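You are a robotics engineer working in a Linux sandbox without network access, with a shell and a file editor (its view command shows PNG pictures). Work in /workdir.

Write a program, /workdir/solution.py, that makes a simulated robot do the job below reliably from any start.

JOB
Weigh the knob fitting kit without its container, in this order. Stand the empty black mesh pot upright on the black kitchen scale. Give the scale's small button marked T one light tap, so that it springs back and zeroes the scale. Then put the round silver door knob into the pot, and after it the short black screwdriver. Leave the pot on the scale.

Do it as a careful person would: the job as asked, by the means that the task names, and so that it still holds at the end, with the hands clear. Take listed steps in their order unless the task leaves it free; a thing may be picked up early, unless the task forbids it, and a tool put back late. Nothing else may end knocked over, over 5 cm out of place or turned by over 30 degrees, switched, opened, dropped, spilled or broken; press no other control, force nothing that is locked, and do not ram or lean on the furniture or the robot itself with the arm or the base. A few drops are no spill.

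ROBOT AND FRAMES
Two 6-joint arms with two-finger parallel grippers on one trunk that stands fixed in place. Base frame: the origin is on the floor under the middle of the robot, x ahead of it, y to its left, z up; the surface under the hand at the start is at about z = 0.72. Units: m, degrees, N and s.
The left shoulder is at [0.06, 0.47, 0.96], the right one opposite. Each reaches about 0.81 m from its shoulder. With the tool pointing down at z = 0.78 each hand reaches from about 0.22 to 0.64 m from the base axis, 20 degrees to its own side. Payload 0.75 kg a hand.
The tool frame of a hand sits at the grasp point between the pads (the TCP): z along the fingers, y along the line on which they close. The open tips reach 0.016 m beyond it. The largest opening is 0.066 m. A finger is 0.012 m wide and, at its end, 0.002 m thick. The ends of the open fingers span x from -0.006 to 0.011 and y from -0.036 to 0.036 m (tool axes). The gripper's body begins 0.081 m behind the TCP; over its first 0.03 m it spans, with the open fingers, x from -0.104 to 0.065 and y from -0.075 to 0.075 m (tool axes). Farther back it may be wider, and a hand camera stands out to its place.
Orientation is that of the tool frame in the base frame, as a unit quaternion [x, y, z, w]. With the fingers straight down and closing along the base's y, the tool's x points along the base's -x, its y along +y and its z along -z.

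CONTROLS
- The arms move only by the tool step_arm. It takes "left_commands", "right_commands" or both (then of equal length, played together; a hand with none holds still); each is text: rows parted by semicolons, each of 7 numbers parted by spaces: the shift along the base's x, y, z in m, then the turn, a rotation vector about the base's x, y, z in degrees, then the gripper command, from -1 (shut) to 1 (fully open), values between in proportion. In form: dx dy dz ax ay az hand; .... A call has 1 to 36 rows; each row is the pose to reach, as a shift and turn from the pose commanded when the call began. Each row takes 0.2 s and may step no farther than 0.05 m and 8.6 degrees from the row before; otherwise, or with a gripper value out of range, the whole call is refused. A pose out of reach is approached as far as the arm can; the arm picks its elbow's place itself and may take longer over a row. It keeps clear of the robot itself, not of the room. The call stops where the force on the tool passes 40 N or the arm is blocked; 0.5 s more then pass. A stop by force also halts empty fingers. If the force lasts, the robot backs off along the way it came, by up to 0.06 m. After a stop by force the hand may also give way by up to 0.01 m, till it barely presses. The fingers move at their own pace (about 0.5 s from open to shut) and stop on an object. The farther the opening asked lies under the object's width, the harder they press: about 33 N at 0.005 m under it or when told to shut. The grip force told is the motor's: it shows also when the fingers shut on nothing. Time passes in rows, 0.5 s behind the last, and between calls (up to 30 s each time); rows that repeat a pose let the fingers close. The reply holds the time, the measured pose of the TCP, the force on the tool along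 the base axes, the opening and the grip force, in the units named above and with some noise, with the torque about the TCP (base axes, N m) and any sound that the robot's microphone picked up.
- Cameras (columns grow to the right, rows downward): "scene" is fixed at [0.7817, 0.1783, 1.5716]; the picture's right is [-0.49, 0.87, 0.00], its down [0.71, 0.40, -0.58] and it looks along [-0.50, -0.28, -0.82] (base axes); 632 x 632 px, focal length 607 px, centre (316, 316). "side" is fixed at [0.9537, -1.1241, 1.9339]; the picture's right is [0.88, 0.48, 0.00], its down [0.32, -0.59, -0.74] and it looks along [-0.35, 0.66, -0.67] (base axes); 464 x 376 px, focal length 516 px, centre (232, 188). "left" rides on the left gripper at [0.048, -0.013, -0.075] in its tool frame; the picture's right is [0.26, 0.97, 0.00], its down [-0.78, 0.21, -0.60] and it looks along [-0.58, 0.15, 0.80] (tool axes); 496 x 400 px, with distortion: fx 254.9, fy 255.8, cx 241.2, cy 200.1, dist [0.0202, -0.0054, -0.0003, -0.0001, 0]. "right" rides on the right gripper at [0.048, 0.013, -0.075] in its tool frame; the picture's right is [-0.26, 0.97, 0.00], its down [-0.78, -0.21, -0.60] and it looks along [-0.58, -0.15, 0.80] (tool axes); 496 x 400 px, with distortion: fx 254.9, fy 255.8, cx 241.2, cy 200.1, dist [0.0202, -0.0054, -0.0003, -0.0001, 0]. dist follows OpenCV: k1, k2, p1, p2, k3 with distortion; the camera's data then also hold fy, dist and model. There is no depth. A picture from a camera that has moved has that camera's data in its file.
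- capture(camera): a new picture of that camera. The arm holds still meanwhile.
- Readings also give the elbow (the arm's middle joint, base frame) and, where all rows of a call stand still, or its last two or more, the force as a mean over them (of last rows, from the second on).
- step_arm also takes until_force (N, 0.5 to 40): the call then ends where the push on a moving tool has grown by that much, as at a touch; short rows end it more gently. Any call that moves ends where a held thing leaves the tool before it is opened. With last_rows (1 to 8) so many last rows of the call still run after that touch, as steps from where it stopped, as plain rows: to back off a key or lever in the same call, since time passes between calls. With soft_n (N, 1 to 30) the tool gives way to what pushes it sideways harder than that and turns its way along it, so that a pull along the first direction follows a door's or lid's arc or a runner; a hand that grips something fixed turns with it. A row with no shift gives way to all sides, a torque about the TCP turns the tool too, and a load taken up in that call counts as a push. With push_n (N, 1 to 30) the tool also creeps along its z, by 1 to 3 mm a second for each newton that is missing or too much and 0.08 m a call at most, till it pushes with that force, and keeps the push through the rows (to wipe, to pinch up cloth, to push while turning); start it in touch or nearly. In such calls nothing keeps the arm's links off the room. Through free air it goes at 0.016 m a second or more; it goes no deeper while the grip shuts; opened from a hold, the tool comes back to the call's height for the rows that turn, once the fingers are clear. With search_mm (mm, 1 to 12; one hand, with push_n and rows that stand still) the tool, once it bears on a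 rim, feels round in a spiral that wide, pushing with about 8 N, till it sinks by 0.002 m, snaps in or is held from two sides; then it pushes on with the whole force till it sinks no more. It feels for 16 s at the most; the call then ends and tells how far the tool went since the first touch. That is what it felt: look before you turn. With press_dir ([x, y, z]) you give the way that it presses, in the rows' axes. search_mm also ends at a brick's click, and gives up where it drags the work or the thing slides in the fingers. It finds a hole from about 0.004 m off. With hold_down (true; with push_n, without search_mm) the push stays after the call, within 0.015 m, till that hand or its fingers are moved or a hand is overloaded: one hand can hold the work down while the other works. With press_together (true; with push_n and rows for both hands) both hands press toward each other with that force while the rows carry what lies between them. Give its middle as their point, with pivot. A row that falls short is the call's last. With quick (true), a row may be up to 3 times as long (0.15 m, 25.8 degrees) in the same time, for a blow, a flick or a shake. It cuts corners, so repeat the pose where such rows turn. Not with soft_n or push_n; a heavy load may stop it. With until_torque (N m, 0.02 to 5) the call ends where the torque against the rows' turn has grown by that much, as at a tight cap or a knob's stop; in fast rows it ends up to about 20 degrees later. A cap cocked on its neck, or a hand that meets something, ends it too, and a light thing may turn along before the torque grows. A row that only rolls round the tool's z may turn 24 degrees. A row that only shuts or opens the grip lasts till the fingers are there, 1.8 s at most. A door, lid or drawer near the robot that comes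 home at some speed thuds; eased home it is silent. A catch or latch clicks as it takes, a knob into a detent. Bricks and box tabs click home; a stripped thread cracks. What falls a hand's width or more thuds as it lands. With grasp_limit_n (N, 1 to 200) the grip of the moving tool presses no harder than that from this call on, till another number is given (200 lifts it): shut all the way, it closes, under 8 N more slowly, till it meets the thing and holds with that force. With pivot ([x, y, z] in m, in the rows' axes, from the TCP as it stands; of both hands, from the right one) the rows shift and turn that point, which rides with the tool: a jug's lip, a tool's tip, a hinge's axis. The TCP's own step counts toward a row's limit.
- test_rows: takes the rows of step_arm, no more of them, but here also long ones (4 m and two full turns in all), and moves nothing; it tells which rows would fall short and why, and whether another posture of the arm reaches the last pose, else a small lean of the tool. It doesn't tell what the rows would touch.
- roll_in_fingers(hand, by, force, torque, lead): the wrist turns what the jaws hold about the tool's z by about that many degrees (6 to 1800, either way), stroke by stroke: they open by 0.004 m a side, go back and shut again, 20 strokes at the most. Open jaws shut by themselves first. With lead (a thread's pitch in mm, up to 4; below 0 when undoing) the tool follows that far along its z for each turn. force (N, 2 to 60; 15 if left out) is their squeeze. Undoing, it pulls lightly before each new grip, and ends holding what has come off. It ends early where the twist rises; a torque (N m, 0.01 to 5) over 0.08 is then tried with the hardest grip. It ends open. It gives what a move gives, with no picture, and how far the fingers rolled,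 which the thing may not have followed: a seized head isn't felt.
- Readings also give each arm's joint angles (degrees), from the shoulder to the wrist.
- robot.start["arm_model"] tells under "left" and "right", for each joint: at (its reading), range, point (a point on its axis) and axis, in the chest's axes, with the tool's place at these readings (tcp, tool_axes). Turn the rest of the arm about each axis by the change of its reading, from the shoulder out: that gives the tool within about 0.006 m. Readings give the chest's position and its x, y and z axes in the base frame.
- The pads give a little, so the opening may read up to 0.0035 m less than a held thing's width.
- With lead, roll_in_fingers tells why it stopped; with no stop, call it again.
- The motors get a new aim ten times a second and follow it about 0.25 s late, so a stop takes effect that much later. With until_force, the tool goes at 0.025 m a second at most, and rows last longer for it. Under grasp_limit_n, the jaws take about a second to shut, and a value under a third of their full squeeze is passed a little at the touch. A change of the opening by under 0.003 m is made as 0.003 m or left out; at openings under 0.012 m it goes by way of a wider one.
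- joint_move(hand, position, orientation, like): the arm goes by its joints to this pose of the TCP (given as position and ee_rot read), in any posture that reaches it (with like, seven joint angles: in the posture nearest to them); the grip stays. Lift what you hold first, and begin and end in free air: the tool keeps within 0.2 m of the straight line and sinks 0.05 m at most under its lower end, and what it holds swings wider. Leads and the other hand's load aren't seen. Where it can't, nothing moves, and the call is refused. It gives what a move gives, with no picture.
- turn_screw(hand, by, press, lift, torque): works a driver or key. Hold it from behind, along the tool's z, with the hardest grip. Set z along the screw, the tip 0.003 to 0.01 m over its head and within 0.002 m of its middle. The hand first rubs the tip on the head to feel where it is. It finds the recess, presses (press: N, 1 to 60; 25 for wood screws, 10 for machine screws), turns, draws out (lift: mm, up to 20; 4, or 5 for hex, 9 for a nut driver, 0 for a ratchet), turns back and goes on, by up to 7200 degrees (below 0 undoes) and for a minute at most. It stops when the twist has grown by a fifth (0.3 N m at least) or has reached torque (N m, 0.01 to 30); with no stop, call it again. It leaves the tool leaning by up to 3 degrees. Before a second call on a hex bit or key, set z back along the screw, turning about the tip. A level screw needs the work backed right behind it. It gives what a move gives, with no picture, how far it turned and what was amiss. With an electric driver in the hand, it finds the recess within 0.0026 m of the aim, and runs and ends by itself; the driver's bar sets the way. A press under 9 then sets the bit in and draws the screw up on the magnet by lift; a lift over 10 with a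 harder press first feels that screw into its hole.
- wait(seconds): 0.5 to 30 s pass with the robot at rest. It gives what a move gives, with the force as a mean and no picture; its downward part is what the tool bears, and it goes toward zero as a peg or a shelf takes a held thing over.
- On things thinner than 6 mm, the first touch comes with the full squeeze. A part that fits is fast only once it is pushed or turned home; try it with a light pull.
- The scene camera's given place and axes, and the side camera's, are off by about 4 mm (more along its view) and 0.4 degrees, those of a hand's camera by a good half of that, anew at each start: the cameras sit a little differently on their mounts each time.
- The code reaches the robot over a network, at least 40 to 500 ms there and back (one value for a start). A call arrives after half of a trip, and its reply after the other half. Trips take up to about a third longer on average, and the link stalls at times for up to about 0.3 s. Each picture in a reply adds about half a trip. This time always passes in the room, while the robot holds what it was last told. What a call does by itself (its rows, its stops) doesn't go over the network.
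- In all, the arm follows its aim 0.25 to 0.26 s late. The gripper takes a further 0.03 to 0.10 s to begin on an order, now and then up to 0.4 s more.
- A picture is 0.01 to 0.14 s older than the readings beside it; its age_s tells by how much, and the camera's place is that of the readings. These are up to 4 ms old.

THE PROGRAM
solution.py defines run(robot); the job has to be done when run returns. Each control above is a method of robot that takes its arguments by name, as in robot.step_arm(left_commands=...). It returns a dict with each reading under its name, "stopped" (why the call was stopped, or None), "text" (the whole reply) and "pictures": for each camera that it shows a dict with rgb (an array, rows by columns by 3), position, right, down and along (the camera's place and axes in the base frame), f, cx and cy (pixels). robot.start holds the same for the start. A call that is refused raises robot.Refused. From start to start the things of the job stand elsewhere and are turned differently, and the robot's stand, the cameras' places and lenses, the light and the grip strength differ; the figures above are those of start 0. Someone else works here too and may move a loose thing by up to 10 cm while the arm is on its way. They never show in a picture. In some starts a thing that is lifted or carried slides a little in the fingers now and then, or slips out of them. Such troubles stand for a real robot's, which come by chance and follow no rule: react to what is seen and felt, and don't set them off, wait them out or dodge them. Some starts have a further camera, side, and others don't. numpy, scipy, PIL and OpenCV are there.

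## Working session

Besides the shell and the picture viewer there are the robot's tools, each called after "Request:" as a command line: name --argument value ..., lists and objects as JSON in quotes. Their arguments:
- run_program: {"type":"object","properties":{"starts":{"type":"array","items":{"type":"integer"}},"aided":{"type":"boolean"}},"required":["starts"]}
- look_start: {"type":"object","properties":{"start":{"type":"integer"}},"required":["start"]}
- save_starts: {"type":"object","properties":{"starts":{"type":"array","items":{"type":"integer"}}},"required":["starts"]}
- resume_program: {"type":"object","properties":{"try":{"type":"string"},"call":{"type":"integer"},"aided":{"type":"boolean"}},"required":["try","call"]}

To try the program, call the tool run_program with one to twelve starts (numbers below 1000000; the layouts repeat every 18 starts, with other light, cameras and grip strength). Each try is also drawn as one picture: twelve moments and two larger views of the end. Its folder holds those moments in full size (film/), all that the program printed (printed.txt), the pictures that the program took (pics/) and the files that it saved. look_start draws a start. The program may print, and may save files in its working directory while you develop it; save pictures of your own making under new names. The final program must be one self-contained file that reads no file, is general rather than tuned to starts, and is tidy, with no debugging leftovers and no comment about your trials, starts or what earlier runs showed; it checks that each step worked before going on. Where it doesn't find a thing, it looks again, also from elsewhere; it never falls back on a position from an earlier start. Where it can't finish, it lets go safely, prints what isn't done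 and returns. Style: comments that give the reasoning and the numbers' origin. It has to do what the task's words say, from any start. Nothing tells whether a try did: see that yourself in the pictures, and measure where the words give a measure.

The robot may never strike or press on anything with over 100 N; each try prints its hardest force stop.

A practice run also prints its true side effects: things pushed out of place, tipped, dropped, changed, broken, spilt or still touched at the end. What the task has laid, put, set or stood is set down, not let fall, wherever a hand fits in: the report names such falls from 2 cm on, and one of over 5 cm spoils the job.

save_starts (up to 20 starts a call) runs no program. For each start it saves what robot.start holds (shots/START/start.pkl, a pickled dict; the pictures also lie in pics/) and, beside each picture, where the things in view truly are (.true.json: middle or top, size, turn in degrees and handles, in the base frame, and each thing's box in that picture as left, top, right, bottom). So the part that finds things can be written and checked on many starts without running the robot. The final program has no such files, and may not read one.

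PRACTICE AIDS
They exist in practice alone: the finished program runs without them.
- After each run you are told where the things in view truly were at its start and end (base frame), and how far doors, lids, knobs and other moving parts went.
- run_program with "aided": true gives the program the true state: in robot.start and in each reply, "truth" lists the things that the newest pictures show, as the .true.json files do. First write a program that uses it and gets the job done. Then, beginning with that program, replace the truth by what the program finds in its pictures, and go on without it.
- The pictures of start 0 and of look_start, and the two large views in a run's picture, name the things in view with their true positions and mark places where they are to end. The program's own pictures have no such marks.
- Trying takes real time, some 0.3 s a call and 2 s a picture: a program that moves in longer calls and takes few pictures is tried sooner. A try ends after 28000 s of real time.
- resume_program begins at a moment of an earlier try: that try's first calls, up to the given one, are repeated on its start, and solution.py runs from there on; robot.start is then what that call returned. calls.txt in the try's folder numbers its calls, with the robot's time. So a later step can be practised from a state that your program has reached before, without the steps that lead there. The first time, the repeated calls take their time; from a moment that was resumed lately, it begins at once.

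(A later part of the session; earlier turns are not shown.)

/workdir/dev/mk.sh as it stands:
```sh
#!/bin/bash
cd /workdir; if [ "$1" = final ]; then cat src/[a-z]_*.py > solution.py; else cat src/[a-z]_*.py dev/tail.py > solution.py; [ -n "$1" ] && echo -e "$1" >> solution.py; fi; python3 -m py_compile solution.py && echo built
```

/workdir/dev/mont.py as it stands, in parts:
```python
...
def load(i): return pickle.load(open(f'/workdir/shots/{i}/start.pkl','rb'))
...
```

```bash
cd /workdir && cat src/g_plan.py dev/tail.py; cat dev/o.sh dev/q.py dev/lg.py dev/base.py dev/ed.py
```

```text
# ---------------------------------------------------------------- planning

# A way to take a thing: the fingertips' pose, the width it has there, and the opening to come with.
Grasp = namedtuple("Grasp", "tips axes width opening")
HEADINGS = np.radians(np.arange(-165, 166, 15))
# The gap kept to the pot's wall inside it: 1.5 mm for the cameras and as much for the wobble.
POT_GAP = 0.003
# By how much the jaws open beyond a thing's width to let go of it in the pot.
RELEASE = 0.005
# The last look at a thing is from this far over the grasp, where the fingers still clear its top.
HOVER = 0.035
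# The gripper's underside, from the fingertips; its extent is given with the robot.
BODY = np.array([[x, y, -0.081] for x in np.linspace(-0.104, 0.065, 12)
                 for y in np.linspace(-0.075, 0.075, 11)]) - FINGERTIPS


def hand_points(opening):
    """Points along the fingers' edges and over the gripper's underside, from the fingertips."""
    parts = np.linspace(0, 1, 16)[:, None, None, None, None]
    corners = np.array([finger_corners(opening, side) for side in (-1, 1)])
    edges = corners[:, :-1] + parts * np.diff(corners, axis=1)
    return np.concatenate([edges.reshape(-1, 3) - FINGERTIPS, BODY])


def gap_to_pot(points, pot):
    """The least distance from the points to the pot, taken as a solid cylinder."""
    beside = np.linalg.norm(points[..., :2] - pot[:2], axis=-1) - POT_RADIUS
    return np.hypot(np.maximum(beside, 0), np.maximum(points[..., 2] - pot[2] - POT_HEIGHT, 0)).min()


def camera_pose(side, point, axes, distance):
    """The fingertips' place at which the point shows just above them, that far from the camera."""
    ahead = np.array(MOUNTS[side][0]) + distance * np.array([-np.sin(0.33), 0.0, np.cos(0.33)])
    return pulled_in(side, point - axes @ (ahead - FINGERTIPS), axes, SPARE)


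def best_heading(side, point, frame, tips_for, worth=lambda tips, axes: 1.0):
    """The easiest pose near a point that turns the frame about the vertical, as (ease, tips, axes).

    tips_for(axes) places the fingertips; they must also reach the hover over that. worth(tips, axes)
    caps the ease, for what else matters.
    """
    options = []
    for heading in bearing(side, point) + HEADINGS:
        axes = turn_z(heading) @ frame
        tips = tips_for(axes)
        value = min(ease(side, tips, axes), ease(side, tips + HOVER * UP, axes))
        if value > 0:
            value = min(value, worth(tips, axes))
        # Other things being equal, the hand faces away from the shoulder.
        options.append((value + 0.05 * np.cos(heading - bearing(side, point)) - 0.05, tips, axes))
    return max(options, key=lambda option: option[0])


def plan_stand(side, held, spot):
    """The easiest pose in which the held pot stands upright at the spot, as (ease, tips, axes)."""
    frame = Rotation.align_vectors([UP, [0, 1, 0]], [held[3:], [0, 1, 0]], [1e6, 1])[0].as_matrix()
    return best_heading(side, spot, frame, lambda axes: spot - axes @ held[:3])


def plan_pinch(side, pot, spot):
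    """A pinch on the pot's wall from which it can be stood at the spot, with the least lean that does."""
    options = []
    for lean in np.radians(np.arange(0, 31, 5)):
        for wall in (-1, 1):
            # 22 mm down, the tips bear on the mesh and the pads on the rim, so that the pot can't tip.
            value, tips, axes = best_heading(
                side, pot[:3], hand_axes(0.0, lean), lambda axes: pot[:3] + wall * POT_RADIUS * axes[:, 1]
                + (POT_HEIGHT - 0.022) * UP + 0.011 * axes[:, 2] * [1, 1, 0])
            value = min(value, plan_stand(side, in_hand(pot, tips, axes), spot)[0], 0.7)
            if value > 0:
                options.append((value - 0.5 * lean, Grasp(tips, axes, POT_WALL, 0.032)))
    if not options:
        raise Setback("the pot or the scale is out of reach")
    return max(options, key=lambda option: option[0])[1]


def headroom(tips, axes):
    """How well the gripper's wide body keeps over the other things on the bench; under 0 is too low.

    The things to be weighed are up to 35 mm high. Behind them lies a door on battens, 64 mm high.
    """
    body = tips + BODY @ axes.T
    return (body[:, 2] - BENCH - np.where(body[:, 0] > tips[0], 0.07, 0.045)).min() / 0.005


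def room(opening, pot):
    """A worth for best_heading: the room that the hand has. To the pot, 1 cm is the least and 3 cm ample."""
    points = hand_points(opening)
    return lambda tips, axes: min((gap_to_pot(tips + points @ axes.T, pot) - 0.01) / 0.02, headroom(tips, axes))


def plan_tap(side, button, pot):
    """The pose at which the shut fingers' lowest edge touches the button's middle."""
    def tips_for(axes):
        corners = (finger_corners(0.0, 1)[0, :2] - FINGERTIPS) @ axes.T
        return button - corners[corners[:, 2].argmin()]

    options = [(*best_heading(side, button, hand_axes(0.0, lean), tips_for, room(0.0, pot)), lean)
               for lean in np.radians([10, 15, 20, 25, 30])]
    value, tips, axes, _ = max(options, key=lambda option: option[0] - 0.5 * option[3] + (option[0] > 0))
    if value < 0:
        raise Setback("the button is out of reach")
    return tips, axes


def deepest(load, hand, floor):
    """The fingertips' place from the pot's foot at which load and fingers reach deepest into it.

    Both are points from the fingertips. The load stays above the floor given; None if it doesn't fit.
    """
    # What is this far from the fingertips stays outside the pot.
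    hand = hand[np.linalg.norm(hand[:, :2], axis=1) < 3 * POT_RADIUS]

    def fit(height):
        below = hand[hand[:, 2] + height < POT_HEIGHT + POT_GAP]
        return cv2.minEnclosingCircle(np.concatenate([load, below])[:, :2].astype(np.float32) * 1000)

    limit = 1000 * (POT_RADIUS - POT_WALL / 2 - POT_GAP)
    low, high = floor - load[:, 2].min(), 2 * POT_HEIGHT
    if fit(high)[1] > limit:
        return None
    while high - low > 0.0005:
        low, high = (low, (low + high) / 2) if fit((low + high) / 2)[1] <= limit else ((low + high) / 2, high)
    return np.array([*(-np.array(fit(high)[0]) / 1000), high])


def plan_drop(side, thing, held, width, pot, knob=None):
    """The pose in the pot at which to let go of a thing, as (cost, tips, axes), or None.

    held is the thing's place in the tool's axes, from the fingertips, and knob is where that stands
    from the pot's foot. The cost is the thing's fall, with a little added for a slant and a hard pose.
    """
    load, hand = solid_points(thing, held), hand_points(width + RELEASE)
    # The screwdriver stays above the knob, wherever that is.
    floor = POT_FLOOR + (KNOB_HEIGHT if thing is DRIVER else 0.002)
    options = []
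    for lean in np.radians(np.arange(-60, 61, 3)):
        frame = hand_axes(0.0, lean)
        offset = deepest(load @ frame.T, hand @ frame.T, floor)
        if offset is not None:
            fall = offset[2] + (load @ frame[2]).min() - POT_FLOOR
            options.append((fall + 0.01 * np.arccos(abs(held[3:] @ frame[2])), lean, frame.T @ offset))
    best = None
    for cost, lean, offset in sorted(options):
        if best is not None and cost > best[0]:
            break
        value, tips, axes = best_heading(side, pot[:3], hand_axes(0.0, lean),
                                         lambda axes: pot[:3] + axes @ offset, headroom)
        cost += 0.003 * (1 - value)
        if knob is not None:
            # A tip that lands on the knob's stem may stay there, so it keeps 9 mm off its edge.
            points = tips + load @ axes.T - pot[:3]
            cost += 2 * max(STEM_RADIUS + 0.009 - np.linalg.norm((points[points[:, 2].argmin()] - knob)[:2]), 0)
        if value > 0 and (best is None or cost < best[0]):
            best = (cost, tips, axes)
    return best


def in_hand(place, tips, axes):
    return np.concatenate([(place[:3] - tips) @ axes, place[3:] @ axes])


def from_hand(held, tips, axes):
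    return np.concatenate([tips + axes @ held[:3], axes @ held[3:]])


def knob_grasps(side, knob, pot):
    """Grasps by the stem's end, so that the knob hangs as far below the fingertips as it can."""
    for lean in np.radians(np.arange(0, 37, 6)):
        value, tips, axes = best_heading(
            side, knob[:3], hand_axes(0.0, lean), lambda axes: knob[:3] + (KNOB_HEIGHT - 0.003) * UP + 0.008 * axes[:, 2],
            room(0.034, pot))
        yield value, Grasp(tips, axes, 2 * STEM_RADIUS, 0.034)


def cross_grasps(side, thing, place, pot, station, toward):
    """Grasps across a lying thing at this distance along its axis.

    The fingers slant toward the end that is to go into the pot first (1 or -1 along the axis),
    which then points down more steeply there. The hand rolls round the axis as the reach needs.
    """
    middle = place[:3] + station * place[3:]
    width = 2 * np.interp(station, *thing.profile.T)
    opening = width + 0.016
    worth, ends = room(opening, pot), np.concatenate([finger_corners(opening, finger)[0] for finger in (-1, 1)])
    for turn in (0.0, np.pi):
        for lean in np.radians(np.arange(-8, 33, 8)) * toward * np.cos(turn):
            options = []
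            for roll in np.radians(np.arange(-24, 25, 6)):
                axes = (Rotation.from_rotvec(roll * place[3:]).as_matrix()
                        @ hand_axes(np.arctan2(place[4], place[3]) + turn, lean))
                # The fingertips pass the axis by 10 mm if they can while they stay 3 mm over the bench.
                depth = min(0.010, (middle[2] + ((ends - FINGERTIPS) @ axes[2]).min() - BENCH - 0.003) / -axes[2, 2])
                tips = middle + depth * axes[:, 2]
                value = min(ease(side, tips, axes), ease(side, tips + HOVER * UP, axes), worth(tips, axes),
                            (depth - 0.003) / 0.007)
                options.append((value * (1 - abs(roll)), Grasp(tips, axes, width, opening)))
            yield max(options, key=lambda option: option[0])


def plan_grasp(side, thing, place, pot):
    """The grasp from which the thing gets into the pot best."""
    if thing is DRIVER:
        # It sits firmest by its handle's thickest part; failing that, it is taken by the shaft.
        holds = [cross_grasps(side, thing, place, pot, -0.010, 1), cross_grasps(side, thing, place, pot, 0.037, -1)]
    elif lies(place):
        # Its head overhangs the stem, so it is taken across the head.
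        holds = [cross_grasps(side, thing, place, pot, 0.0035, 1)]
    else:
        holds = [knob_grasps(side, place, pot)]
    for grasps in holds:
        options = []
        for value, grasp in grasps:
            drop = value > 0 and plan_drop(side, thing, in_hand(place, grasp.tips, grasp.axes), grasp.width, pot)
            if drop:
                options.append((drop[0] + 0.015 * (1 - value), grasp))
        if options:
            return min(options, key=lambda option: option[0])[1]
    raise Setback(f"the {thing.name} lies out of reach")


# ======== practice-only logger ========
import pickle as _pk, inspect as _in, time as _tm
np.set_printoptions(precision=1, suppress=True, linewidth=200)
_NAMES={'pot':'pen pot','knob':'spare door knob','screwdriver':'stubby screwdriver','scale':'kitchen scale'}
_run=run
FAULT=None
def run(robot):
    LOG=[]; out=open('o.txt','w'); st=dict(t=0,n=0,truth={t['name']:t for t in robot.start.get('truth',[])},job=None)
    def P(*a): print('%3d %5.1f'%(st['n'],st['t']),*a,file=out,flush=True)
    def who(): return '<'.join(f.function for f in _in.stack(0)[2:12] if f.function in Job.__dict__ and f.function not in('go_over','view_of','look','attempt'))
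    class Proxy:
        start=robot.start; Refused=robot.Refused
        def __getattr__(s,name):
            def call(**k):
                st['n']+=1
                try: r=getattr(robot,name)(**k)
                except robot.Refused as e: P('REFUSED',name,e); raise
                st['t']=r.get('time_s',st['t'])
                if name=='capture':
                    for t in r.get('truth',[]): st['truth'][t['name']]=t
                    c=k['camera']; j=st['job']; A=j.arms.get(c); pic=dict(r['pictures'][c])
                    LOG.append(dict(tag=who(),cam=c,pic=pic,truth=dict(st['truth']),n=st['n'],w=A and A.width,off=A and A.offsets,mount=A and A.mount,pose=A and A.pose(),
                        places=dict(scale=j.scale,pot=j.pot),load=A and A.load and (A.load.thing.name,A.load.held),
                        loads={s:(B.load.thing.name,B.load.held,B.pose()) for s,B in j.arms.items() if B.load}))
                    P('pic',len(LOG)-1,c,who())
                else:
                    if r.get('stopped'): P('STOPPED',who(),r['stopped'])
                    if r.get('heard'): P('SOUND',who(),r.get('heard'))
                return r
            return call
    def true_place(thing):
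        t=st['truth'].get(_NAMES[thing.name])
        if not t: return None
        c=np.array(t['centre'])
        if thing is DRIVER: return np.r_[c-.022*level(np.radians(t['yaw'])),DRIVER.axis(np.radians(t['yaw']))]
        if thing is SCALE: return np.r_[c[:2],.738,level(np.radians(t['yaw']+90))]
        return np.r_[c-UP*t['size'][2]/2,UP]
    def err(thing,p):
        q=true_place(thing)
        if q is None or p is None: return None if p is None else (p[:3]*1e3).round()
        d=st.get('d',0)
        return '%s a%.0f tilt%s'%((p[:3]-q[:3]-d)*1e3,np.degrees(np.arccos(min(1,p[3:]@q[3:]))),st['truth'][_NAMES[thing.name]].get('tilt'))
    g=globals()
    def wrap(name,fmt,owner=None):
        f=getattr(owner,name) if owner else g[name]
        def w(*a,**k):
            t0=_tm.process_time(); r=f(*a,**k); s=fmt(r,*a,**k)
            if s is not None: P('   ',name,s,'(%.1fs)'%(_tm.process_time()-t0) if _tm.process_time()-t0>.5 else '')
            return r
        setattr(owner,name,w) if owner else g.__setitem__(name,w)
    top=lambda: [f.function for f in _in.stack(0)[3:6]]
    RS=[]
    wrap('refine',lambda r,*a,**k: RS.append(r))
    def sg(r,v,th,*a,**k):
        b=max(RS[-2:],key=lambda s:s.score); return '%s%s s%.2f v%.2f %s [%s]'%('NONE ' if r is None else '',th.name,b.score,b.in_view,err(th,b.place),who().split('<')[0])
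    wrap('sight',sg)
    wrap('search',lambda r,v,th,*a,**k: th.name+' '+' | '.join('s%.2f %s'%(s.score,err(th,s.place)) for s in r[:3]))
    wrap('fit_mount',lambda r,*a: '%s %.2f'%(r[0]*1e3,r[1]))
    wrap('match_scale',lambda r,*a: None if r else 'FAILED')
    wrap('fit_offsets',lambda r,*a: st.update(d=r[1][:3]-true_place(SCALE)[:3]) if true_place(SCALE) is not None else None)
    wrap('fit_offsets',lambda r,*a: '%s %s %s misfit %.2f'%(np.degrees(r[0]['left']),np.degrees(r[0]['right']),st.get('d',0)*1e3,r[2]))
    wrap('shows_zero',lambda r,d: '%s width %.1f'%(r,np.ptp(np.flatnonzero(d.max(axis=0)>.5))*.5))
    wrap('knob_in_pot',lambda r,*a: 'none' if r is None else str(r*1e3))
    wrap('same_reading',lambda r,*a: r)
    lean=lambda ax: np.degrees(np.arccos(-ax[2,2]))
    wrap('plan_drop',lambda r,side,th,held,w,pot,k=None: None if 'plan_grasp' in top() or not r else 'tip-knob %s lean %.0f fall %.0f'%(None if k is None else (1e3*(min(solid_points(th,from_hand(held,*r[1:])),key=lambda p:p[2])-pot[:3]-k)[:2]),lean(r[2]),1e3*(solid_points(th,from_hand(held,*r[1:]))[:,2].min()-pot[2]-POT_FLOOR)))
    for n in('plan_grasp','plan_pinch'): wrap(n,lambda r,*a: 'lean %.0f width %.1f'%(lean(r.axes),r.width*1e3))
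    wrap('lower',lambda r,*a: None if r else 'STALL',Arm)
    wrap('follow',lambda r,A,poses,**k: '%s %d rows miss %s w%.1f %s'%(A.side[0],len(poses),A.miss()*1e3,A.width*1e3,who().split('<')[0]),Arm)
    wrap('grip',lambda r,A,o,**k: '%.1f -> %.1f miss %s'%(o*1e3,A.width*1e3,A.miss()*1e3),Arm)
    JL=[]; c0=Arm.commands_for; f0=Arm.follow
    def cf(A,poses):
        r=c0(A,poses); A._wanted=r[1]; return r
    def ff(A,poses,**k):
        q0=A.joints.copy(); cq0=inverse(A.side,*A.command); lag=A.sag.copy(); f0(A,poses,**k); j=st['job']
        JL.append(dict(side=A.side,q0=q0,c0=cq0,q=A.joints.copy(),c=inverse(A.side,*A.command),wanted=A._wanted,sag=lag,rows=len(poses),miss=A.miss(),load=A.load and A.load.thing.name,who=who(),n=st['n']))
    Arm.commands_for=cf; Arm.follow=ff
    i0=Job.__init__
    def init(s,r): st['job']=s; i0(s,r)
    Job.__init__=init
    if FAULT:
        t0=Job.travel; rng=np.random.default_rng(int(abs(robot.start['left_position'][0])*1e6)); left=dict(FAULT)
        def tr(j,A,tips,axes,*a,**k):
            f=A.load and left.pop(A.load.thing.name,None)
            if f:
                h,part,lean=(rng.uniform(*x) for x in f); p,ax=A.goal
                p=p+h*UP; A.follow(A.route(A.goal,(pulled_in(A.side,p,ax),ax)))
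                p=p+part*(tips-p)*[1,1,0]; ax=ax@turn_y(-np.radians(lean)); A.follow(A.route(A.goal,(pulled_in(A.side,p,ax),ax)))
                P('FAULT',A.load.thing.name,h,part,lean); A.grip(A.width+.012); A.grip(0.0); A.check_load()
            return t0(j,A,tips,axes,*a,**k)
        Job.travel=tr
    s0=Setback.__init__
    Setback.__init__=lambda s,m: (P('SETBACK',m),s0(s,m))[1]
    try: _run(Proxy())
    finally: _pk.dump(LOG,open('log.pkl','wb')); _pk.dump(JL,open('joints.pkl','wb'))
#!/bin/bash
# o.sh RUN [from_call] [to_call]: log without plain moves
awk -v a=${2:-0} -v b=${3:-9999} '$1>=a && $1<=b' /workdir/runs/$1/o.txt | grep -v " follow " | sed 's/  */ /g' | cut -c1-${W:-150}
import sys,pickle; sys.path.insert(0,'/workdir/dev')
from sheet import sheet
L=pickle.load(open(sys.argv[1]+'/log.pkl','rb')); ids=[int(a) for a in sys.argv[4:]]
sheet([L[i]['pic']['rgb'] for i in ids],int(sys.argv[2]),int(sys.argv[3]),labels=[f"{i} {L[i]['tag']}" for i in ids],gamma=.8)
exec(open('/workdir/dev/base.py').read())
N={'pot':'pen pot','knob':'spare door knob','screwdriver':'stubby screwdriver','scale':'kitchen scale'}
def mkview(e): return HandView(e['pic'],e['cam'],e['w'],e['off'],e['mount']) if e['cam'] in SHOULDER else View(e['pic'])
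def shift(e): return e['places']['scale'][:3]-np.r_[e['truth']['kitchen scale']['centre'][:2],.738]
def tplace(e,th):
    t=e['truth'][N[th.name]]; c=np.array(t['centre'])+(shift(e) if e['cam'] in SHOULDER else 0)
    if th.name=='screwdriver': a=level(np.radians(t['yaw'])); return np.r_[c-.022*a,DRIVER.axis(np.radians(t['yaw']))]
    if th.name=='scale': return np.r_[c[:2],.738,level(np.radians(t['yaw']+90))]
    return np.r_[c-UP*t['size'][2]/2,UP]
def entries(pat,cond):
    for d in sorted(sum([glob.glob('/workdir/runs/'+p) for p in pat.split()],[])):
        try: L=pickle.load(open(d+'/log.pkl','rb'))
        except Exception: continue
        for i,e in enumerate(L):
            if cond(e): e['id']=d.split('/')[-1].replace('_start','s')+':%d'%i; yield e
def crop(v,p,size,im=None,z=2):
    im=draw(v,np.zeros((0,3)),z=z) if im is None else im
    return cv2.getRectSubPix(im,(size,size),tuple(map(float,v.project(p)*z)))
import sys,pickle,time; sys.path.insert(0,'/workdir/dev')
import glob
for _f in sorted(glob.glob('/workdir/src/[a-z]_*.py')): exec(compile(open(_f).read(),_f,'exec'))
from sheet import sheet
np.set_printoptions(precision=2, suppress=True, linewidth=170)
def draw(view,pts,im=None,col=(255,0,0),z=2):
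    if im is None: im=cv2.resize(view.rgb,None,fx=z,fy=z,interpolation=cv2.INTER_CUBIC)
    for p in view.project(np.atleast_2d(pts)):
        if abs(p).max()<3000: cv2.circle(im,tuple(int(v) for v in np.rint((p+.5)*z-.5)),1,col,-1)
    return im
import re
def sub(f,a,b):
    f='/workdir/'+f; s=open(f).read(); assert s.count(a)==1,(f,s.count(a),a); open(f,'w').write(s.replace(a,b))
def fn(f,name,new):
    """replace a def (function or method) by name"""
    f='/workdir/'+f; s=open(f).read()
    m=re.search(r'^( *)def %s\(.*?(?=\n+(?:\1|) {0,0}\S(?<=\n\1\S)|\n+\S|\Z)'%name,s,re.S|re.M) if False else None
    L=s.split('\n'); i=next(k for k,l in enumerate(L) if re.match(r' *def %s\('%name,l)); ind=len(L[i])-len(L[i].lstrip())
    j=i+1
    while j<len(L) and (not L[j].strip() or len(L[j])-len(L[j].lstrip())>ind): j+=1
    while not L[j-1].strip(): j-=1
    if new is None:
        while j<len(L) and not L[j].strip(): j+=1
        L[i:j]=[]
    else: L[i:j]=new.strip('\n').split('\n')
    open(f,'w').write('\n'.join(L))
```

```bash
cd /workdir && cp -r src old/src6 && dev/mk.sh && dev/o.sh 024_start10 95 200 | tail -40
```

```text
built
101 219.8 pic 28 left close_in<take<put_in
101 219.8 sight knob s0.91 v1.00 [-2.5 -0.5 -0.5] a0 tilt0 [close_in] 
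101 219.8 plan_grasp lean 6 width 15.8 (0.7s)
103 224.5 pic 29 left close_in<take<put_in
103 224.5 sight knob s0.91 v1.00 [-3.1 1.3 1.8] a0 tilt0 [close_in] 
110 232.7 grip 0.0 -> 14.3 miss [-0.2 -0.9 -1. ] 
111 233.8 plan_drop tip-knob None lean 24 fall 45 
115 241.0 pic 30 right undisturbed<put_in
115 241.0 sight scale s0.98 v1.00 [ 2.3 -8.9 -0.8] a0 tilt0 [undisturbed] 
115 241.0 sight pot s0.66 v0.96 [ -0. -10.4 -0.2] a0 tilt0 [undisturbed] 
123 249.1 pic 31 right undisturbed<put_in
123 249.1 sight scale s0.98 v1.00 [ 2.4 -8.5 -0.8] a0 tilt0 [undisturbed] 
123 249.1 sight pot s0.62 v0.56 [ 4.3 4.4 -0.4] a0 tilt0 [undisturbed] 
124 251.4 grip 19.3 -> 19.4 miss [ 0.5 -1.2 -0.2] 
127 256.0 pic 32 left inspect<weigh<weight_added
127 256.0 sight scale s0.91 v0.96 [0.4 0.3 0.8] a0 tilt0 [inspect] 
127 256.0 sight pot s0.67 v1.00 [0.8 0.6 0.7] a0 tilt0 [inspect] (0.6s)
127 256.0 knob_in_pot [ 15. -17. 3.] 
127 256.0 same_reading False 
129 263.3 pic 33 scene leads<take<put_in
130 263.3 pic 34 side leads<take<put_in
130 263.3 search screwdriver s0.81 [ 4.9 -9.8 -0. ] a1 tilt0 | s0.43 [ 3.4 -11.3 0. ] a156 tilt0 | s0.38 [ 2.4 -8.3 -0. ] a16 tilt0 (1.8s)
130 263.3 search screwdriver s0.95 [ 5.7 -7.2 -0. ] a1 tilt0 | s0.56 [ 7.5 -6.7 -0. ] a158 tilt0 | s0.52 [ 8.5 -4.1 -0. ] a160 tilt0 (1.7s)
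132 274.0 pic 35 left close_in<take<put_in
132 274.0 sight screwdriver s0.81 v1.00 [-1.7 0.6 -0.5] a0 tilt0 [close_in] 
132 274.0 plan_grasp lean 20 width 34.3 
134 281.8 pic 36 left close_in<take<put_in
134 281.8 sight screwdriver s0.65 v0.61 [ 1.2 2.7 -2.3] a0 tilt0 [close_in] (0.5s)
141 290.3 grip 0.0 -> 34.4 miss [-0.2 -0.8 -0.8] 
142 291.6 plan_drop tip-knob [-11.7 48.1] lean 54 fall 32 
144 295.1 FAULT screwdriver 0.09967451204824622 0.05283188118412541 4.659766322919764
145 296.5 SOUND put_in thud
145 296.5 grip 46.4 -> 46.4 miss [0.5 0. 0.1] 
146 297.9 grip 0.0 -> 0.0 miss [ 1.1 -0.8 0.5] 
146 297.9 SETBACK the screwdriver slipped out of the hand
148 304.3 pic 37 left inspect<weigh<weight_added
148 304.3 sight scale s0.91 v0.96 [0.7 0.3 0.3] a0 tilt0 [inspect] 
148 304.3 sight pot s0.67 v1.00 [1.2 0.6 0.2] a0 tilt0 [inspect] (0.5s)
148 304.3 knob_in_pot [ 15. -17. 3.] 
148 304.3 same_reading False 
```

Request:
run_program --starts '[36,37,38,39,40,41]'

```text
start 36: the program ran to its end; ended at 236 s after 128 calls; force stops 0; side effects: none; picture: runs/025_start36/film.png
truly, at the start (base frame, m): pen pot middle [0.513, -0.312, 0.769], turned -76.0 degrees; kitchen scale pan top [0.468, -0.1, 0.738], turned -90.0 degrees; kitchen scale tare button middle [0.364, -0.155, 0.739], slid to -0.0 (shut 0.0, open 0.002); spare door knob middle [0.522, 0.129, 0.734], turned 123.0 degrees; stubby screwdriver middle [0.395, 0.149, 0.736], turned -160.0 degrees; kitchen scale middle [0.45, -0.1, 0.729], turned -90.0 degrees
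truly, at the end (base frame, m): pen pot middle [0.456, -0.084, 0.787], turned -80.0 degrees; kitchen scale pan top [0.468, -0.1, 0.738], turned -90.0 degrees; kitchen scale tare button middle [0.364, -0.155, 0.739], slid to -0.0 (shut 0.0, open 0.002); spare door knob middle [0.457, -0.09, 0.756], turned 67.0 degrees; stubby screwdriver middle [0.456, -0.078, 0.782], turned 90.0 degrees; screwdriver reverse button middle [0.657, 0.408, 0.763], slid to -0.0 (shut 0.0, open 0.003); cordless screwdriver middle [0.661, 0.386, 0.741], turned 8.0 degrees; screwdriver bit holder middle [0.647, 0.48, 0.741], turned to 0.0 degrees (shut 0.0, open 360.0); screwdriver battery middle [0.671, 0.31, 0.741], turned 8.0 degrees; kitchen scale middle [0.45, -0.1, 0.729], turned -90.0 degrees; sponge middle [0.45, 0.74, 0.736]
truly, parts that move: kitchen scale tare button slides from 0 (shut) to 2 (open) mm: -0 at the start, -0 to -0 on the way, -0 at the end; screwdriver reverse button slides from 0 (shut) to 3 (open) mm: -0 at the start, -0 to -0 on the way, -0 at the end; screwdriver bit holder turns from 0 (shut) to 360 (open) degrees: 0 at the start, 0 to 0 on the way, 0 at the end; screwdriver forward button slides from 0 (shut) to 3 (open) mm: -0 at the start, -0 to -0 on the way, -0 at the end

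start 37: the program ran to its end; ended at 237 s after 117 calls; force stops 0; side effects: none; picture: runs/025_start37/film.png
truly, at the start (base frame, m): pen pot middle [0.447, -0.16, 0.769], turned 10.0 degrees; kitchen scale pan top [0.468, 0.0, 0.738], turned -90.0 degrees; kitchen scale tare button middle [0.364, -0.055, 0.739], slid to -0.0 (shut 0.0, open 0.002); spare door knob middle [0.358, 0.274, 0.734], turned -78.0 degrees; stubby screwdriver middle [0.496, 0.202, 0.736], turned 42.0 degrees; kitchen scale middle [0.45, 0.0, 0.729], turned -90.0 degrees; screwdriver battery middle [0.671, 0.41, 0.741], turned 8.0 degrees
truly, at the end (base frame, m): pen pot middle [0.468, -0.001, 0.787], turned -22.0 degrees; kitchen scale pan top [0.468, 0.0, 0.738], turned -90.0 degrees; kitchen scale tare button middle [0.364, -0.055, 0.739], slid to -0.0 (shut 0.0, open 0.002); spare door knob middle [0.482, -0.014, 0.756], turned -92.0 degrees; stubby screwdriver middle [0.421, 0.023, 0.749], turned -108.0 degrees; screwdriver battery middle [0.671, 0.41, 0.741], turned 8.0 degrees; cordless screwdriver middle [0.661, 0.486, 0.741], turned 8.0 degrees; left door release clip middle [0.772, -0.515, 0.812], turned to -0.0 degrees (shut 0.0, open 16.0)
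truly, parts that move: kitchen scale tare button slides from 0 (shut) to 2 (open) mm: -0 at the start, -0 to -0 on the way, -0 at the end; screwdriver bit holder turns from 0 (shut) to 360 (open) degrees: 0 at the start, 0 to 0 on the way, 0 at the end; left door release clip turns from 0 (shut) to 16 (open) degrees: -0 at the start, -0 to -0 on the way, -0 at the end; screwdriver reverse button slides from 0 (shut) to 3 (open) mm: -0 at the start, -0 to -0 on the way, -0 at the end; screwdriver forward button slides from 0 (shut) to 3 (open) mm: -0 at the start, -0 to -0 on the way, -0 at the end

start 38: the program ran to its end; ended at 247 s after 130 calls; force stops 0; side effects: none; picture: runs/025_start38/film.png
truly, at the start (base frame, m): pen pot middle [0.391, -0.299, 0.769], turned -30.0 degrees; kitchen scale pan top [0.468, -0.1, 0.738], turned -90.0 degrees; kitchen scale tare button middle [0.364, -0.155, 0.739], slid to -0.0 (shut 0.0, open 0.002); spare door knob middle [0.396, 0.099, 0.734], turned -78.0 degrees; stubby screwdriver middle [0.498, 0.168, 0.736], turned -100.0 degrees; kitchen scale middle [0.45, -0.1, 0.729], turned -90.0 degrees
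truly, at the end (base frame, m): pen pot middle [0.454, -0.08, 0.787], turned -43.0 degrees; kitchen scale pan top [0.468, -0.1, 0.738], turned -90.0 degrees; kitchen scale tare button middle [0.364, -0.155, 0.739], slid to -0.0 (shut 0.0, open 0.002); spare door knob middle [0.45, -0.069, 0.754], turned 67.0 degrees; stubby screwdriver middle [0.449, -0.076, 0.783], turned 146.0 degrees; screwdriver reverse button middle [0.657, 0.408, 0.763], slid to -0.0 (shut 0.0, open 0.003); screwdriver forward button middle [0.654, 0.43, 0.763], slid to -0.0 (shut 0.0, open 0.003); cordless screwdriver middle [0.661, 0.386, 0.741], turned 8.0 degrees; screwdriver bit holder middle [0.647, 0.48, 0.741], turned to 0.0 degrees (shut 0.0, open 360.0); screwdriver battery middle [0.671, 0.31, 0.741], turned 8.0 degrees; kitchen scale middle [0.45, -0.1, 0.729], turned -90.0 degrees; sponge middle [0.45, 0.74, 0.736]
truly, parts that move: kitchen scale tare button slides from 0 (shut) to 2 (open) mm: -0 at the start, -0 to -0 on the way, -0 at the end; screwdriver reverse button slides from 0 (shut) to 3 (open) mm: -0 at the start, -0 to -0 on the way, -0 at the end; screwdriver forward button slides from 0 (shut) to 3 (open) mm: -0 at the start, -0 to -0 on the way, -0 at the end; screwdriver bit holder turns from 0 (shut) to 360 (open) degrees: 0 at the start, 0 to 0 on the way, 0 at the end

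start 39: the program ran to its end; ended at 311 s after 152 calls; force stops 0; side effects: none; picture: runs/025_start39/film.png
truly, at the start (base frame, m): pen pot middle [0.445, -0.189, 0.769], turned -102.0 degrees; kitchen scale pan top [0.468, 0.0, 0.738], turned -90.0 degrees; kitchen scale tare button middle [0.364, -0.055, 0.739], slid to -0.0 (shut 0.0, open 0.002); spare door knob middle [0.361, 0.203, 0.734], turned 148.0 degrees; stubby screwdriver middle [0.416, 0.304, 0.736], turned -123.0 degrees; kitchen scale middle [0.45, 0.0, 0.729], turned -90.0 degrees
truly, at the end (base frame, m): pen pot middle [0.468, 0.004, 0.787], turned -173.0 degrees; kitchen scale pan top [0.468, 0.0, 0.738], turned -90.0 degrees; kitchen scale tare button middle [0.364, -0.055, 0.739], slid to -0.0 (shut 0.0, open 0.002); spare door knob middle [0.48, -0.008, 0.756], turned -168.0 degrees; stubby screwdriver middle [0.469, 0.013, 0.78], turned 126.0 degrees; screwdriver battery middle [0.671, 0.41, 0.741], turned 8.0 degrees; cordless screwdriver middle [0.66, 0.486, 0.741], turned 8.0 degrees; left door release clip middle [0.772, -0.515, 0.812], turned to -0.0 degrees (shut 0.0, open 16.0)
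truly, parts that move: kitchen scale tare button slides from 0 (shut) to 2 (open) mm: -0 at the start, -0 to -0 on the way, -0 at the end; screwdriver bit holder turns from 0 (shut) to 360 (open) degrees: 0 at the start, 0 to 0 on the way, 0 at the end; left door release clip turns from 0 (shut) to 16 (open) degrees: -0 at the start, -0 to -0 on the way, -0 at the end; screwdriver reverse button slides from 0 (shut) to 3 (open) mm: -0 at the start, -0 to -0 on the way, -0 at the end; screwdriver forward button slides from 0 (shut) to 3 (open) mm: -0 at the start, -0 to -0 on the way, -0 at the end

start 40: the program ran to its end; ended at 254 s after 133 calls; force stops 0; side effects: none; picture: runs/025_start40/film.png
truly, at the start (base frame, m): pen pot middle [0.549, -0.177, 0.769], turned -118.0 degrees; kitchen scale pan top [0.518, 0.0, 0.738], turned -90.0 degrees; kitchen scale tare button middle [0.414, -0.055, 0.739], slid to -0.0 (shut 0.0, open 0.002); spare door knob middle [0.496, 0.216, 0.734], turned 30.0 degrees; stubby screwdriver middle [0.572, 0.288, 0.736], turned -178.0 degrees; kitchen scale middle [0.5, 0.0, 0.729], turned -90.0 degrees
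truly, at the end (base frame, m): pen pot middle [0.501, 0.019, 0.787], turned -150.0 degrees; kitchen scale pan top [0.518, 0.0, 0.738], turned -90.0 degrees; kitchen scale tare button middle [0.414, -0.055, 0.739], slid to -0.0 (shut 0.0, open 0.002); spare door knob middle [0.493, 0.035, 0.754], turned 35.0 degrees; stubby screwdriver middle [0.495, 0.018, 0.781], turned -176.0 degrees; screwdriver reverse button middle [0.707, 0.509, 0.763], slid to -0.0 (shut 0.0, open 0.003); screwdriver battery middle [0.721, 0.41, 0.741], turned 8.0 degrees; cordless screwdriver middle [0.71, 0.486, 0.741], turned 8.0 degrees
truly, parts that move: kitchen scale tare button slides from 0 (shut) to 2 (open) mm: -0 at the start, -0 to -0 on the way, -0 at the end; screwdriver reverse button slides from 0 (shut) to 3 (open) mm: -0 at the start, -0 to -0 on the way, -0 at the end; screwdriver bit holder turns from 0 (shut) to 360 (open) degrees: 0 at the start, 0 to 0 on the way, 0 at the end; screwdriver forward button slides from 0 (shut) to 3 (open) mm: -0 at the start, -0 to -0 on the way, -0 at the end; left door release clip turns from 0 (shut) to 16 (open) degrees: -0 at the start, -0 to -0 on the way, -0 at the end

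start 41: the program ran to its end; ended at 358 s after 174 calls; force stops 0; side effects: none; picture: runs/025_start41/film.png
truly, at the start (base frame, m): pen pot middle [0.564, -0.327, 0.769], turned 130.0 degrees; kitchen scale pan top [0.518, -0.05, 0.738], turned -90.0 degrees; kitchen scale tare button middle [0.414, -0.105, 0.739], slid to -0.0 (shut 0.0, open 0.002); spare door knob middle [0.517, 0.239, 0.734], turned 33.0 degrees; stubby screwdriver middle [0.571, 0.125, 0.736], turned 72.0 degrees; kitchen scale middle [0.5, -0.05, 0.729], turned -90.0 degrees
truly, at the end (base frame, m): pen pot middle [0.533, -0.042, 0.787], turned 136.0 degrees; kitchen scale pan top [0.518, -0.05, 0.738], turned -90.0 degrees; kitchen scale tare button middle [0.414, -0.105, 0.739], slid to -0.0 (shut 0.0, open 0.002); spare door knob middle [0.522, -0.026, 0.756], turned 31.0 degrees; stubby screwdriver middle [0.527, -0.045, 0.781], turned -179.0 degrees; cordless screwdriver middle [0.71, 0.436, 0.741], turned 8.0 degrees; screwdriver battery middle [0.721, 0.36, 0.741], turned 8.0 degrees
truly, parts that move: kitchen scale tare button slides from 0 (shut) to 2 (open) mm: -0 at the start, -0 to -0 on the way, -0 at the end; screwdriver reverse button slides from 0 (shut) to 3 (open) mm: -0 at the start, -0 to -0 on the way, -0 at the end; screwdriver forward button slides from 0 (shut) to 3 (open) mm: -0 at the start, -0 to -0 on the way, -0 at the end; screwdriver bit holder turns from 0 (shut) to 360 (open) degrees: 0 at the start, 0 to 0 on the way, 0 at the end; left door release clip turns from 0 (shut) to 16 (open) degrees: -0 at the start, -0 to -0 on the way, -0 at the end
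```

```bash
cd /workdir && cat runs/025_start37/printed.txt; awk '$1>=100' runs/025_start37/o.txt | cut -c1-150; echo; dev/o.sh 025_start41 | grep -E "SETBACK|SOUND|STALL|NONE"; dev/o.sh 025_start39 | grep -E "SETBACK|SOUND|STALL|NONE"
```

```text
100 202.1     follow l 27 rows miss [ 0.7 -0.1  1.5] w65.9 travel 
101 202.1 pic 25 left close_in<take<put_in
101 202.1     sight screwdriver s0.78 v1.00 [473. 191. 735.] [close_in] 
101 202.1     plan_grasp lean 16 width 34.3 
102 209.9     follow l 28 rows miss [-0.3  1.3 -1.5] w50.0 travel 
103 209.9 pic 26 left close_in<take<put_in
103 209.9     sight screwdriver s0.77 v1.00 [474. 190. 736.] [close_in] (0.6s)
104 211.8     follow l 1 rows miss [ 1.3 -1.3  2.8] w50.0 take 
105 212.8     follow l 1 rows miss [ 0.6  0.5 -0.2] w50.0 take 
106 213.7     follow l 1 rows miss [-0.2 -0.1 -0.4] w50.0 take 
107 214.6     follow l 1 rows miss [-0.4 -0.3 -0.4] w50.0 take 
108 215.5     follow l 1 rows miss [-0.8  1.2 -1.9] w50.0 take 
109 216.4     follow l 1 rows miss [ 0.1 -0.8  0.2] w50.0 take 
110 217.7     grip 0.0 -> 35.2 miss [ 0.2 -0.9 -0.3] 
111 218.8     follow l 2 rows miss [-0.8 -0.5  0.5] w35.2 take 
111 218.8     plan_drop tip-knob [-18.9  13.9] lean 57 fall 28 
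112 221.9 STOPPED travel<put_in stopped in row 10 (left hand): the held thing left the tool; the commanded pose is now the measured one
112 221.9 SETBACK the left arm stopped in row 10 (left hand): the held thing left the tool; the commanded pose is now the measured one
115 229.6     follow l 23 rows miss [0.8 0.1 1.5] w65.9 travel 
116 229.6 pic 27 left inspect<weigh<weight_added
116 229.6     sight scale s0.94 v0.96 [444.   4. 738.] [inspect] 
116 229.6     sight pot s0.60 v1.00 [463.   4. 738.] [inspect] 
116 229.6     knob_in_pot [ 15. -15.   3.] 
116 229.6     same_reading False 
117 236.5     follow l 27 rows miss [1.4 1.4 0.6] w65.9 park 

 60 111.7 SETBACK the pot has been moved
 75 147.2 SOUND tap click
106 204.4 sight NONE pot s0.30 v0.61 [521. -58. 737.] [undisturbed] 
107 206.5 SETBACK the knob didn't get into the pot
153 301.1 sight NONE pot s0.30 v0.51 [523. -63. 737.] [undisturbed] 
154 303.3 SETBACK the screwdriver didn't get into the pot
 30 79.4 sight NONE pot s0.06 v0.58 [ 435. -198. 718.] [close_in] 
 32 84.0 sight NONE pot s0.00 v1.00 [ 430. -208. 720.] [close_in] 
 68 137.2 SOUND tap click
 99 198.7 sight NONE pot s0.36 v0.29 [475. 27. 739.] [undisturbed] 
100 201.2 SETBACK the knob didn't get into the pot
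```

View /workdir/runs/025_start37/film.png

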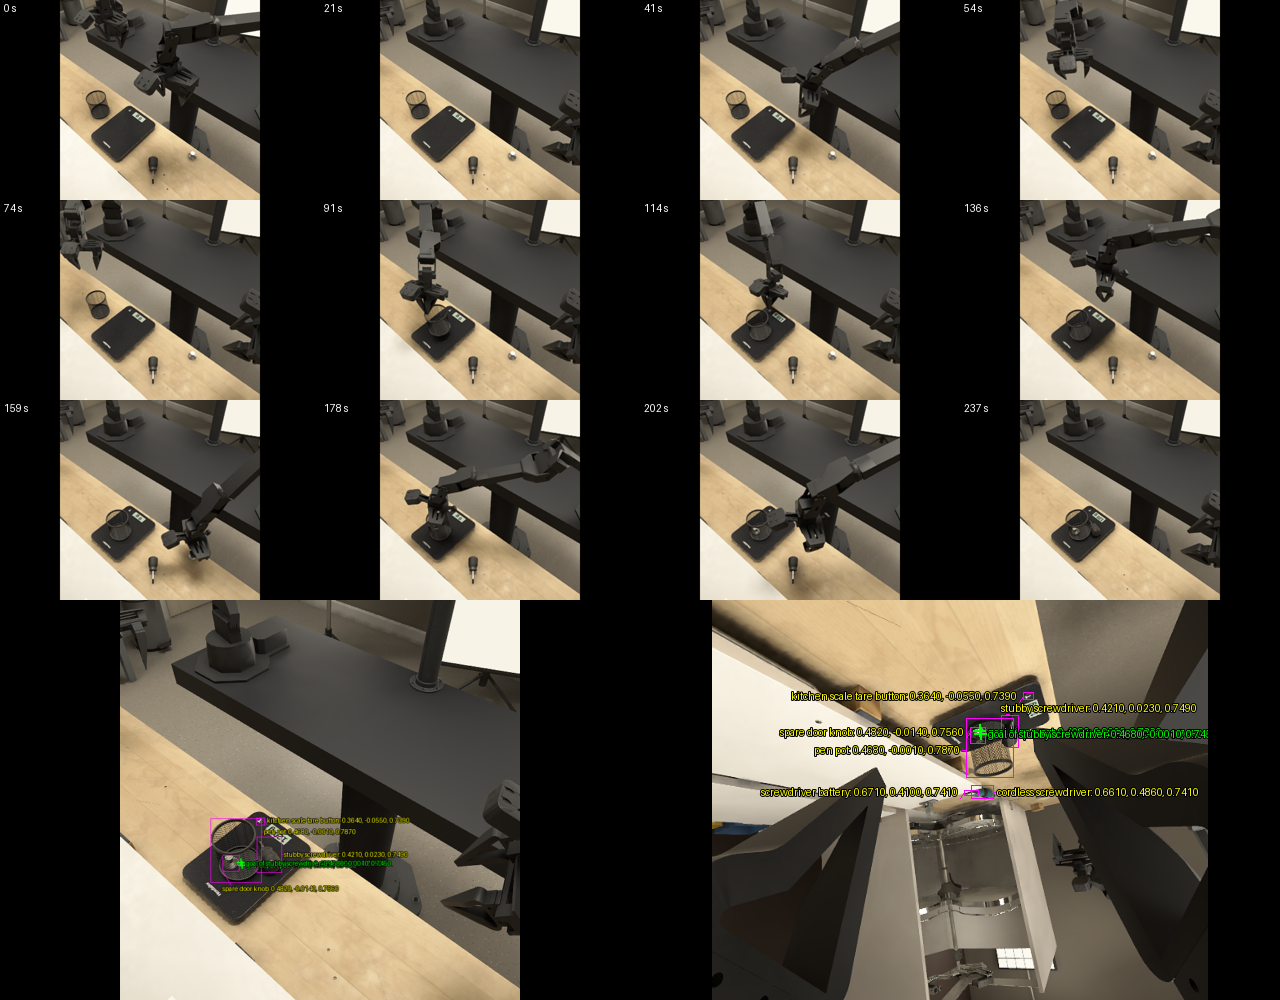

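```bash
cd /workdir && cat dev/sheet.py; python3 - <<'E'
import pickle,cv2,numpy as np
A=pickle.load(open('runs/025_start37/log.pkl','rb'))[27]['pic']['rgb']; B=pickle.load(open('runs/024_start10/log.pkl','rb'))[37]['pic']['rgb']
im=np.hstack([cv2.resize(x[30:330,90:420],None,fx=2.2,fy=2.2,interpolation=cv2.INTER_CUBIC) for x in(A,B)])
im=(255*(im/255.)**.7).astype(np.uint8)
cv2.imwrite('dev/v.png',im[...,::-1])
E
```

```text
import numpy as np,cv2
def sheet(ims,cols,w=None,out='/workdir/dev/v.png',labels=None,gamma=1):
    ims=[np.ascontiguousarray(i[:,:,::-1]) for i in ims]
    w=w or ims[0].shape[1]; h=int(round(ims[0].shape[0]*w/ims[0].shape[1]))
    ims=[cv2.resize(i,(w,h),interpolation=cv2.INTER_AREA if i.shape[1]>w else cv2.INTER_CUBIC) for i in ims]
    if gamma!=1: ims=[(255*(i/255.)**gamma).astype(np.uint8) for i in ims]
    for k,i in enumerate(ims): cv2.putText(i,str(labels[k] if labels else k),(4,16),0,.5,(0,0,255),1)
    while len(ims)%cols: ims.append(np.zeros_like(ims[0]))
    cv2.imwrite(out,np.vstack([np.hstack(ims[k:k+cols]) for k in range(0,len(ims),cols)]))
```

View /workdir/dev/v.png

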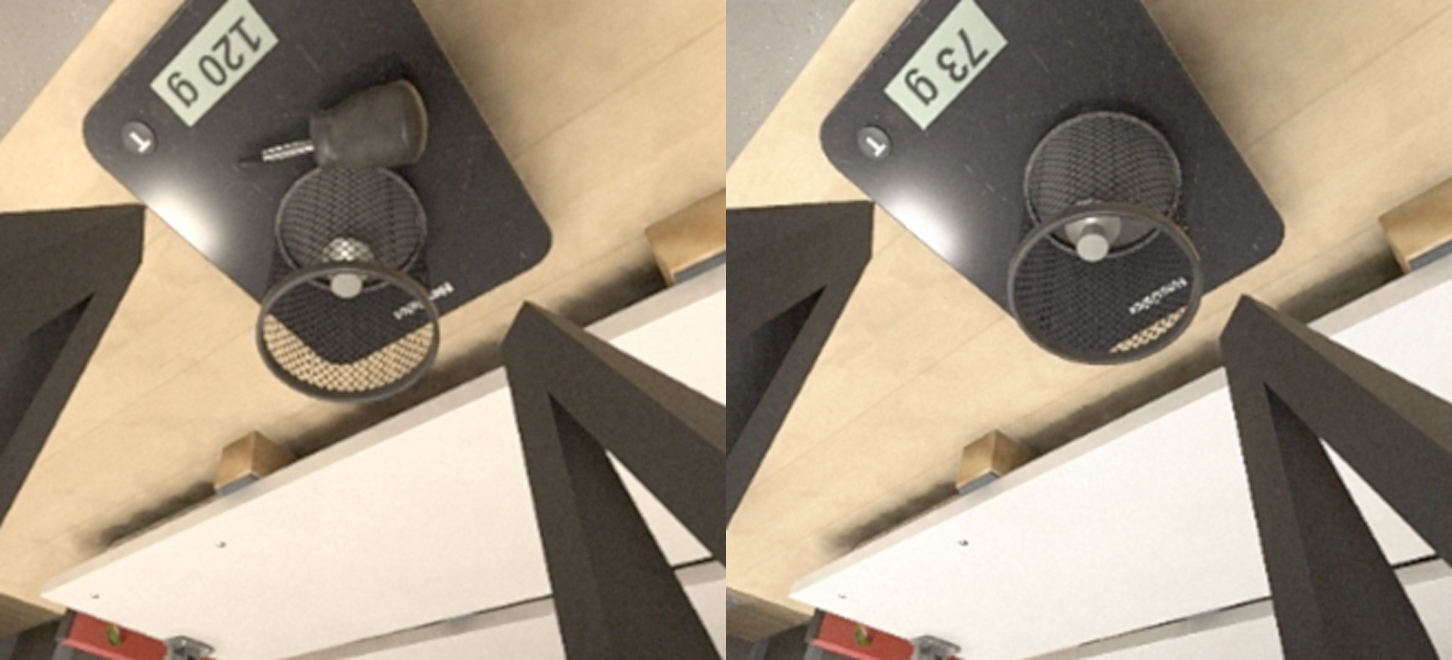

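```bash
cd /workdir && sed -n '108,118p' runs/025_start37/calls.txt | cut -c1-200; ls runs/025_start37 runs/025_start37/film; for d in runs/*/; do [ -f $d/o.txt ] && grep -q FAULT $d/o.txt && f=F || f=; [ -f $d/o.txt ] && grep -B3 -E "left the tool|slipped" $d/o.txt | grep -E "STOPPED|slipped|SOUND" | head -3 | sed "s|^|$(basename $d) $f |" | cut -c1-140; done | grep -v " F "; ls runs | wc -l
```

```text
108 215.5 s step_arm
109 216.4 s step_arm
110 217.7 s step_arm
111 218.8 s step_arm
112 221.9 s step_arm
113 223.4 s step_arm
114 224.3 s joint_move
115 229.6 s step_arm
116 229.8 s capture
117 236.5 s step_arm
runs/025_start37:
calls.txt
film
film.png
joints.pkl
log.pkl
o.txt
pics
printed.txt
solution.py

runs/025_start37/film:
00_0s.png
01_21s.png
02_41s.png
03_54s.png
04_74s.png
05_91s.png
06_114s.png
07_136s.png
08_159s.png
09_178s.png
10_202s.png
11_237s.png
009_start1   94 144.6 STOPPED travel<put_in stopped in row 5 (left hand): the held thing left the tool; the commanded pose is now the measur
010_start2   94 134.7 STOPPED travel stopped in row 5 (left hand): the held thing left the tool; the commanded pose is now the measured one
013_start11  103 196.3 STOPPED travel<carry<put_in stopped in row 8 (left hand): the held thing left the tool; the commanded pose is now the
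013_start13  100 204.4 STOPPED travel<carry<put_in stopped in row 1 (left hand): the held thing left the tool; the commanded pose is now the
021_start1024  155 319.8 STOPPED take<put_in stopped in row 2 (left hand): the held thing left the tool; the commanded pose is now the measu
021_start1032   86 170.5 STOPPED travel<put_in stopped in row 1 (left hand): the held thing left the tool; the commanded pose is now the mea
023_start6   80 163.1 STOPPED put_in stopped in row 6 (left hand): the held thing left the tool; the commanded pose is now the measured one
025_start37  112 221.9 STOPPED travel<put_in stopped in row 10 (left hand): the held thing left the tool; the commanded pose is now the meas
85
```

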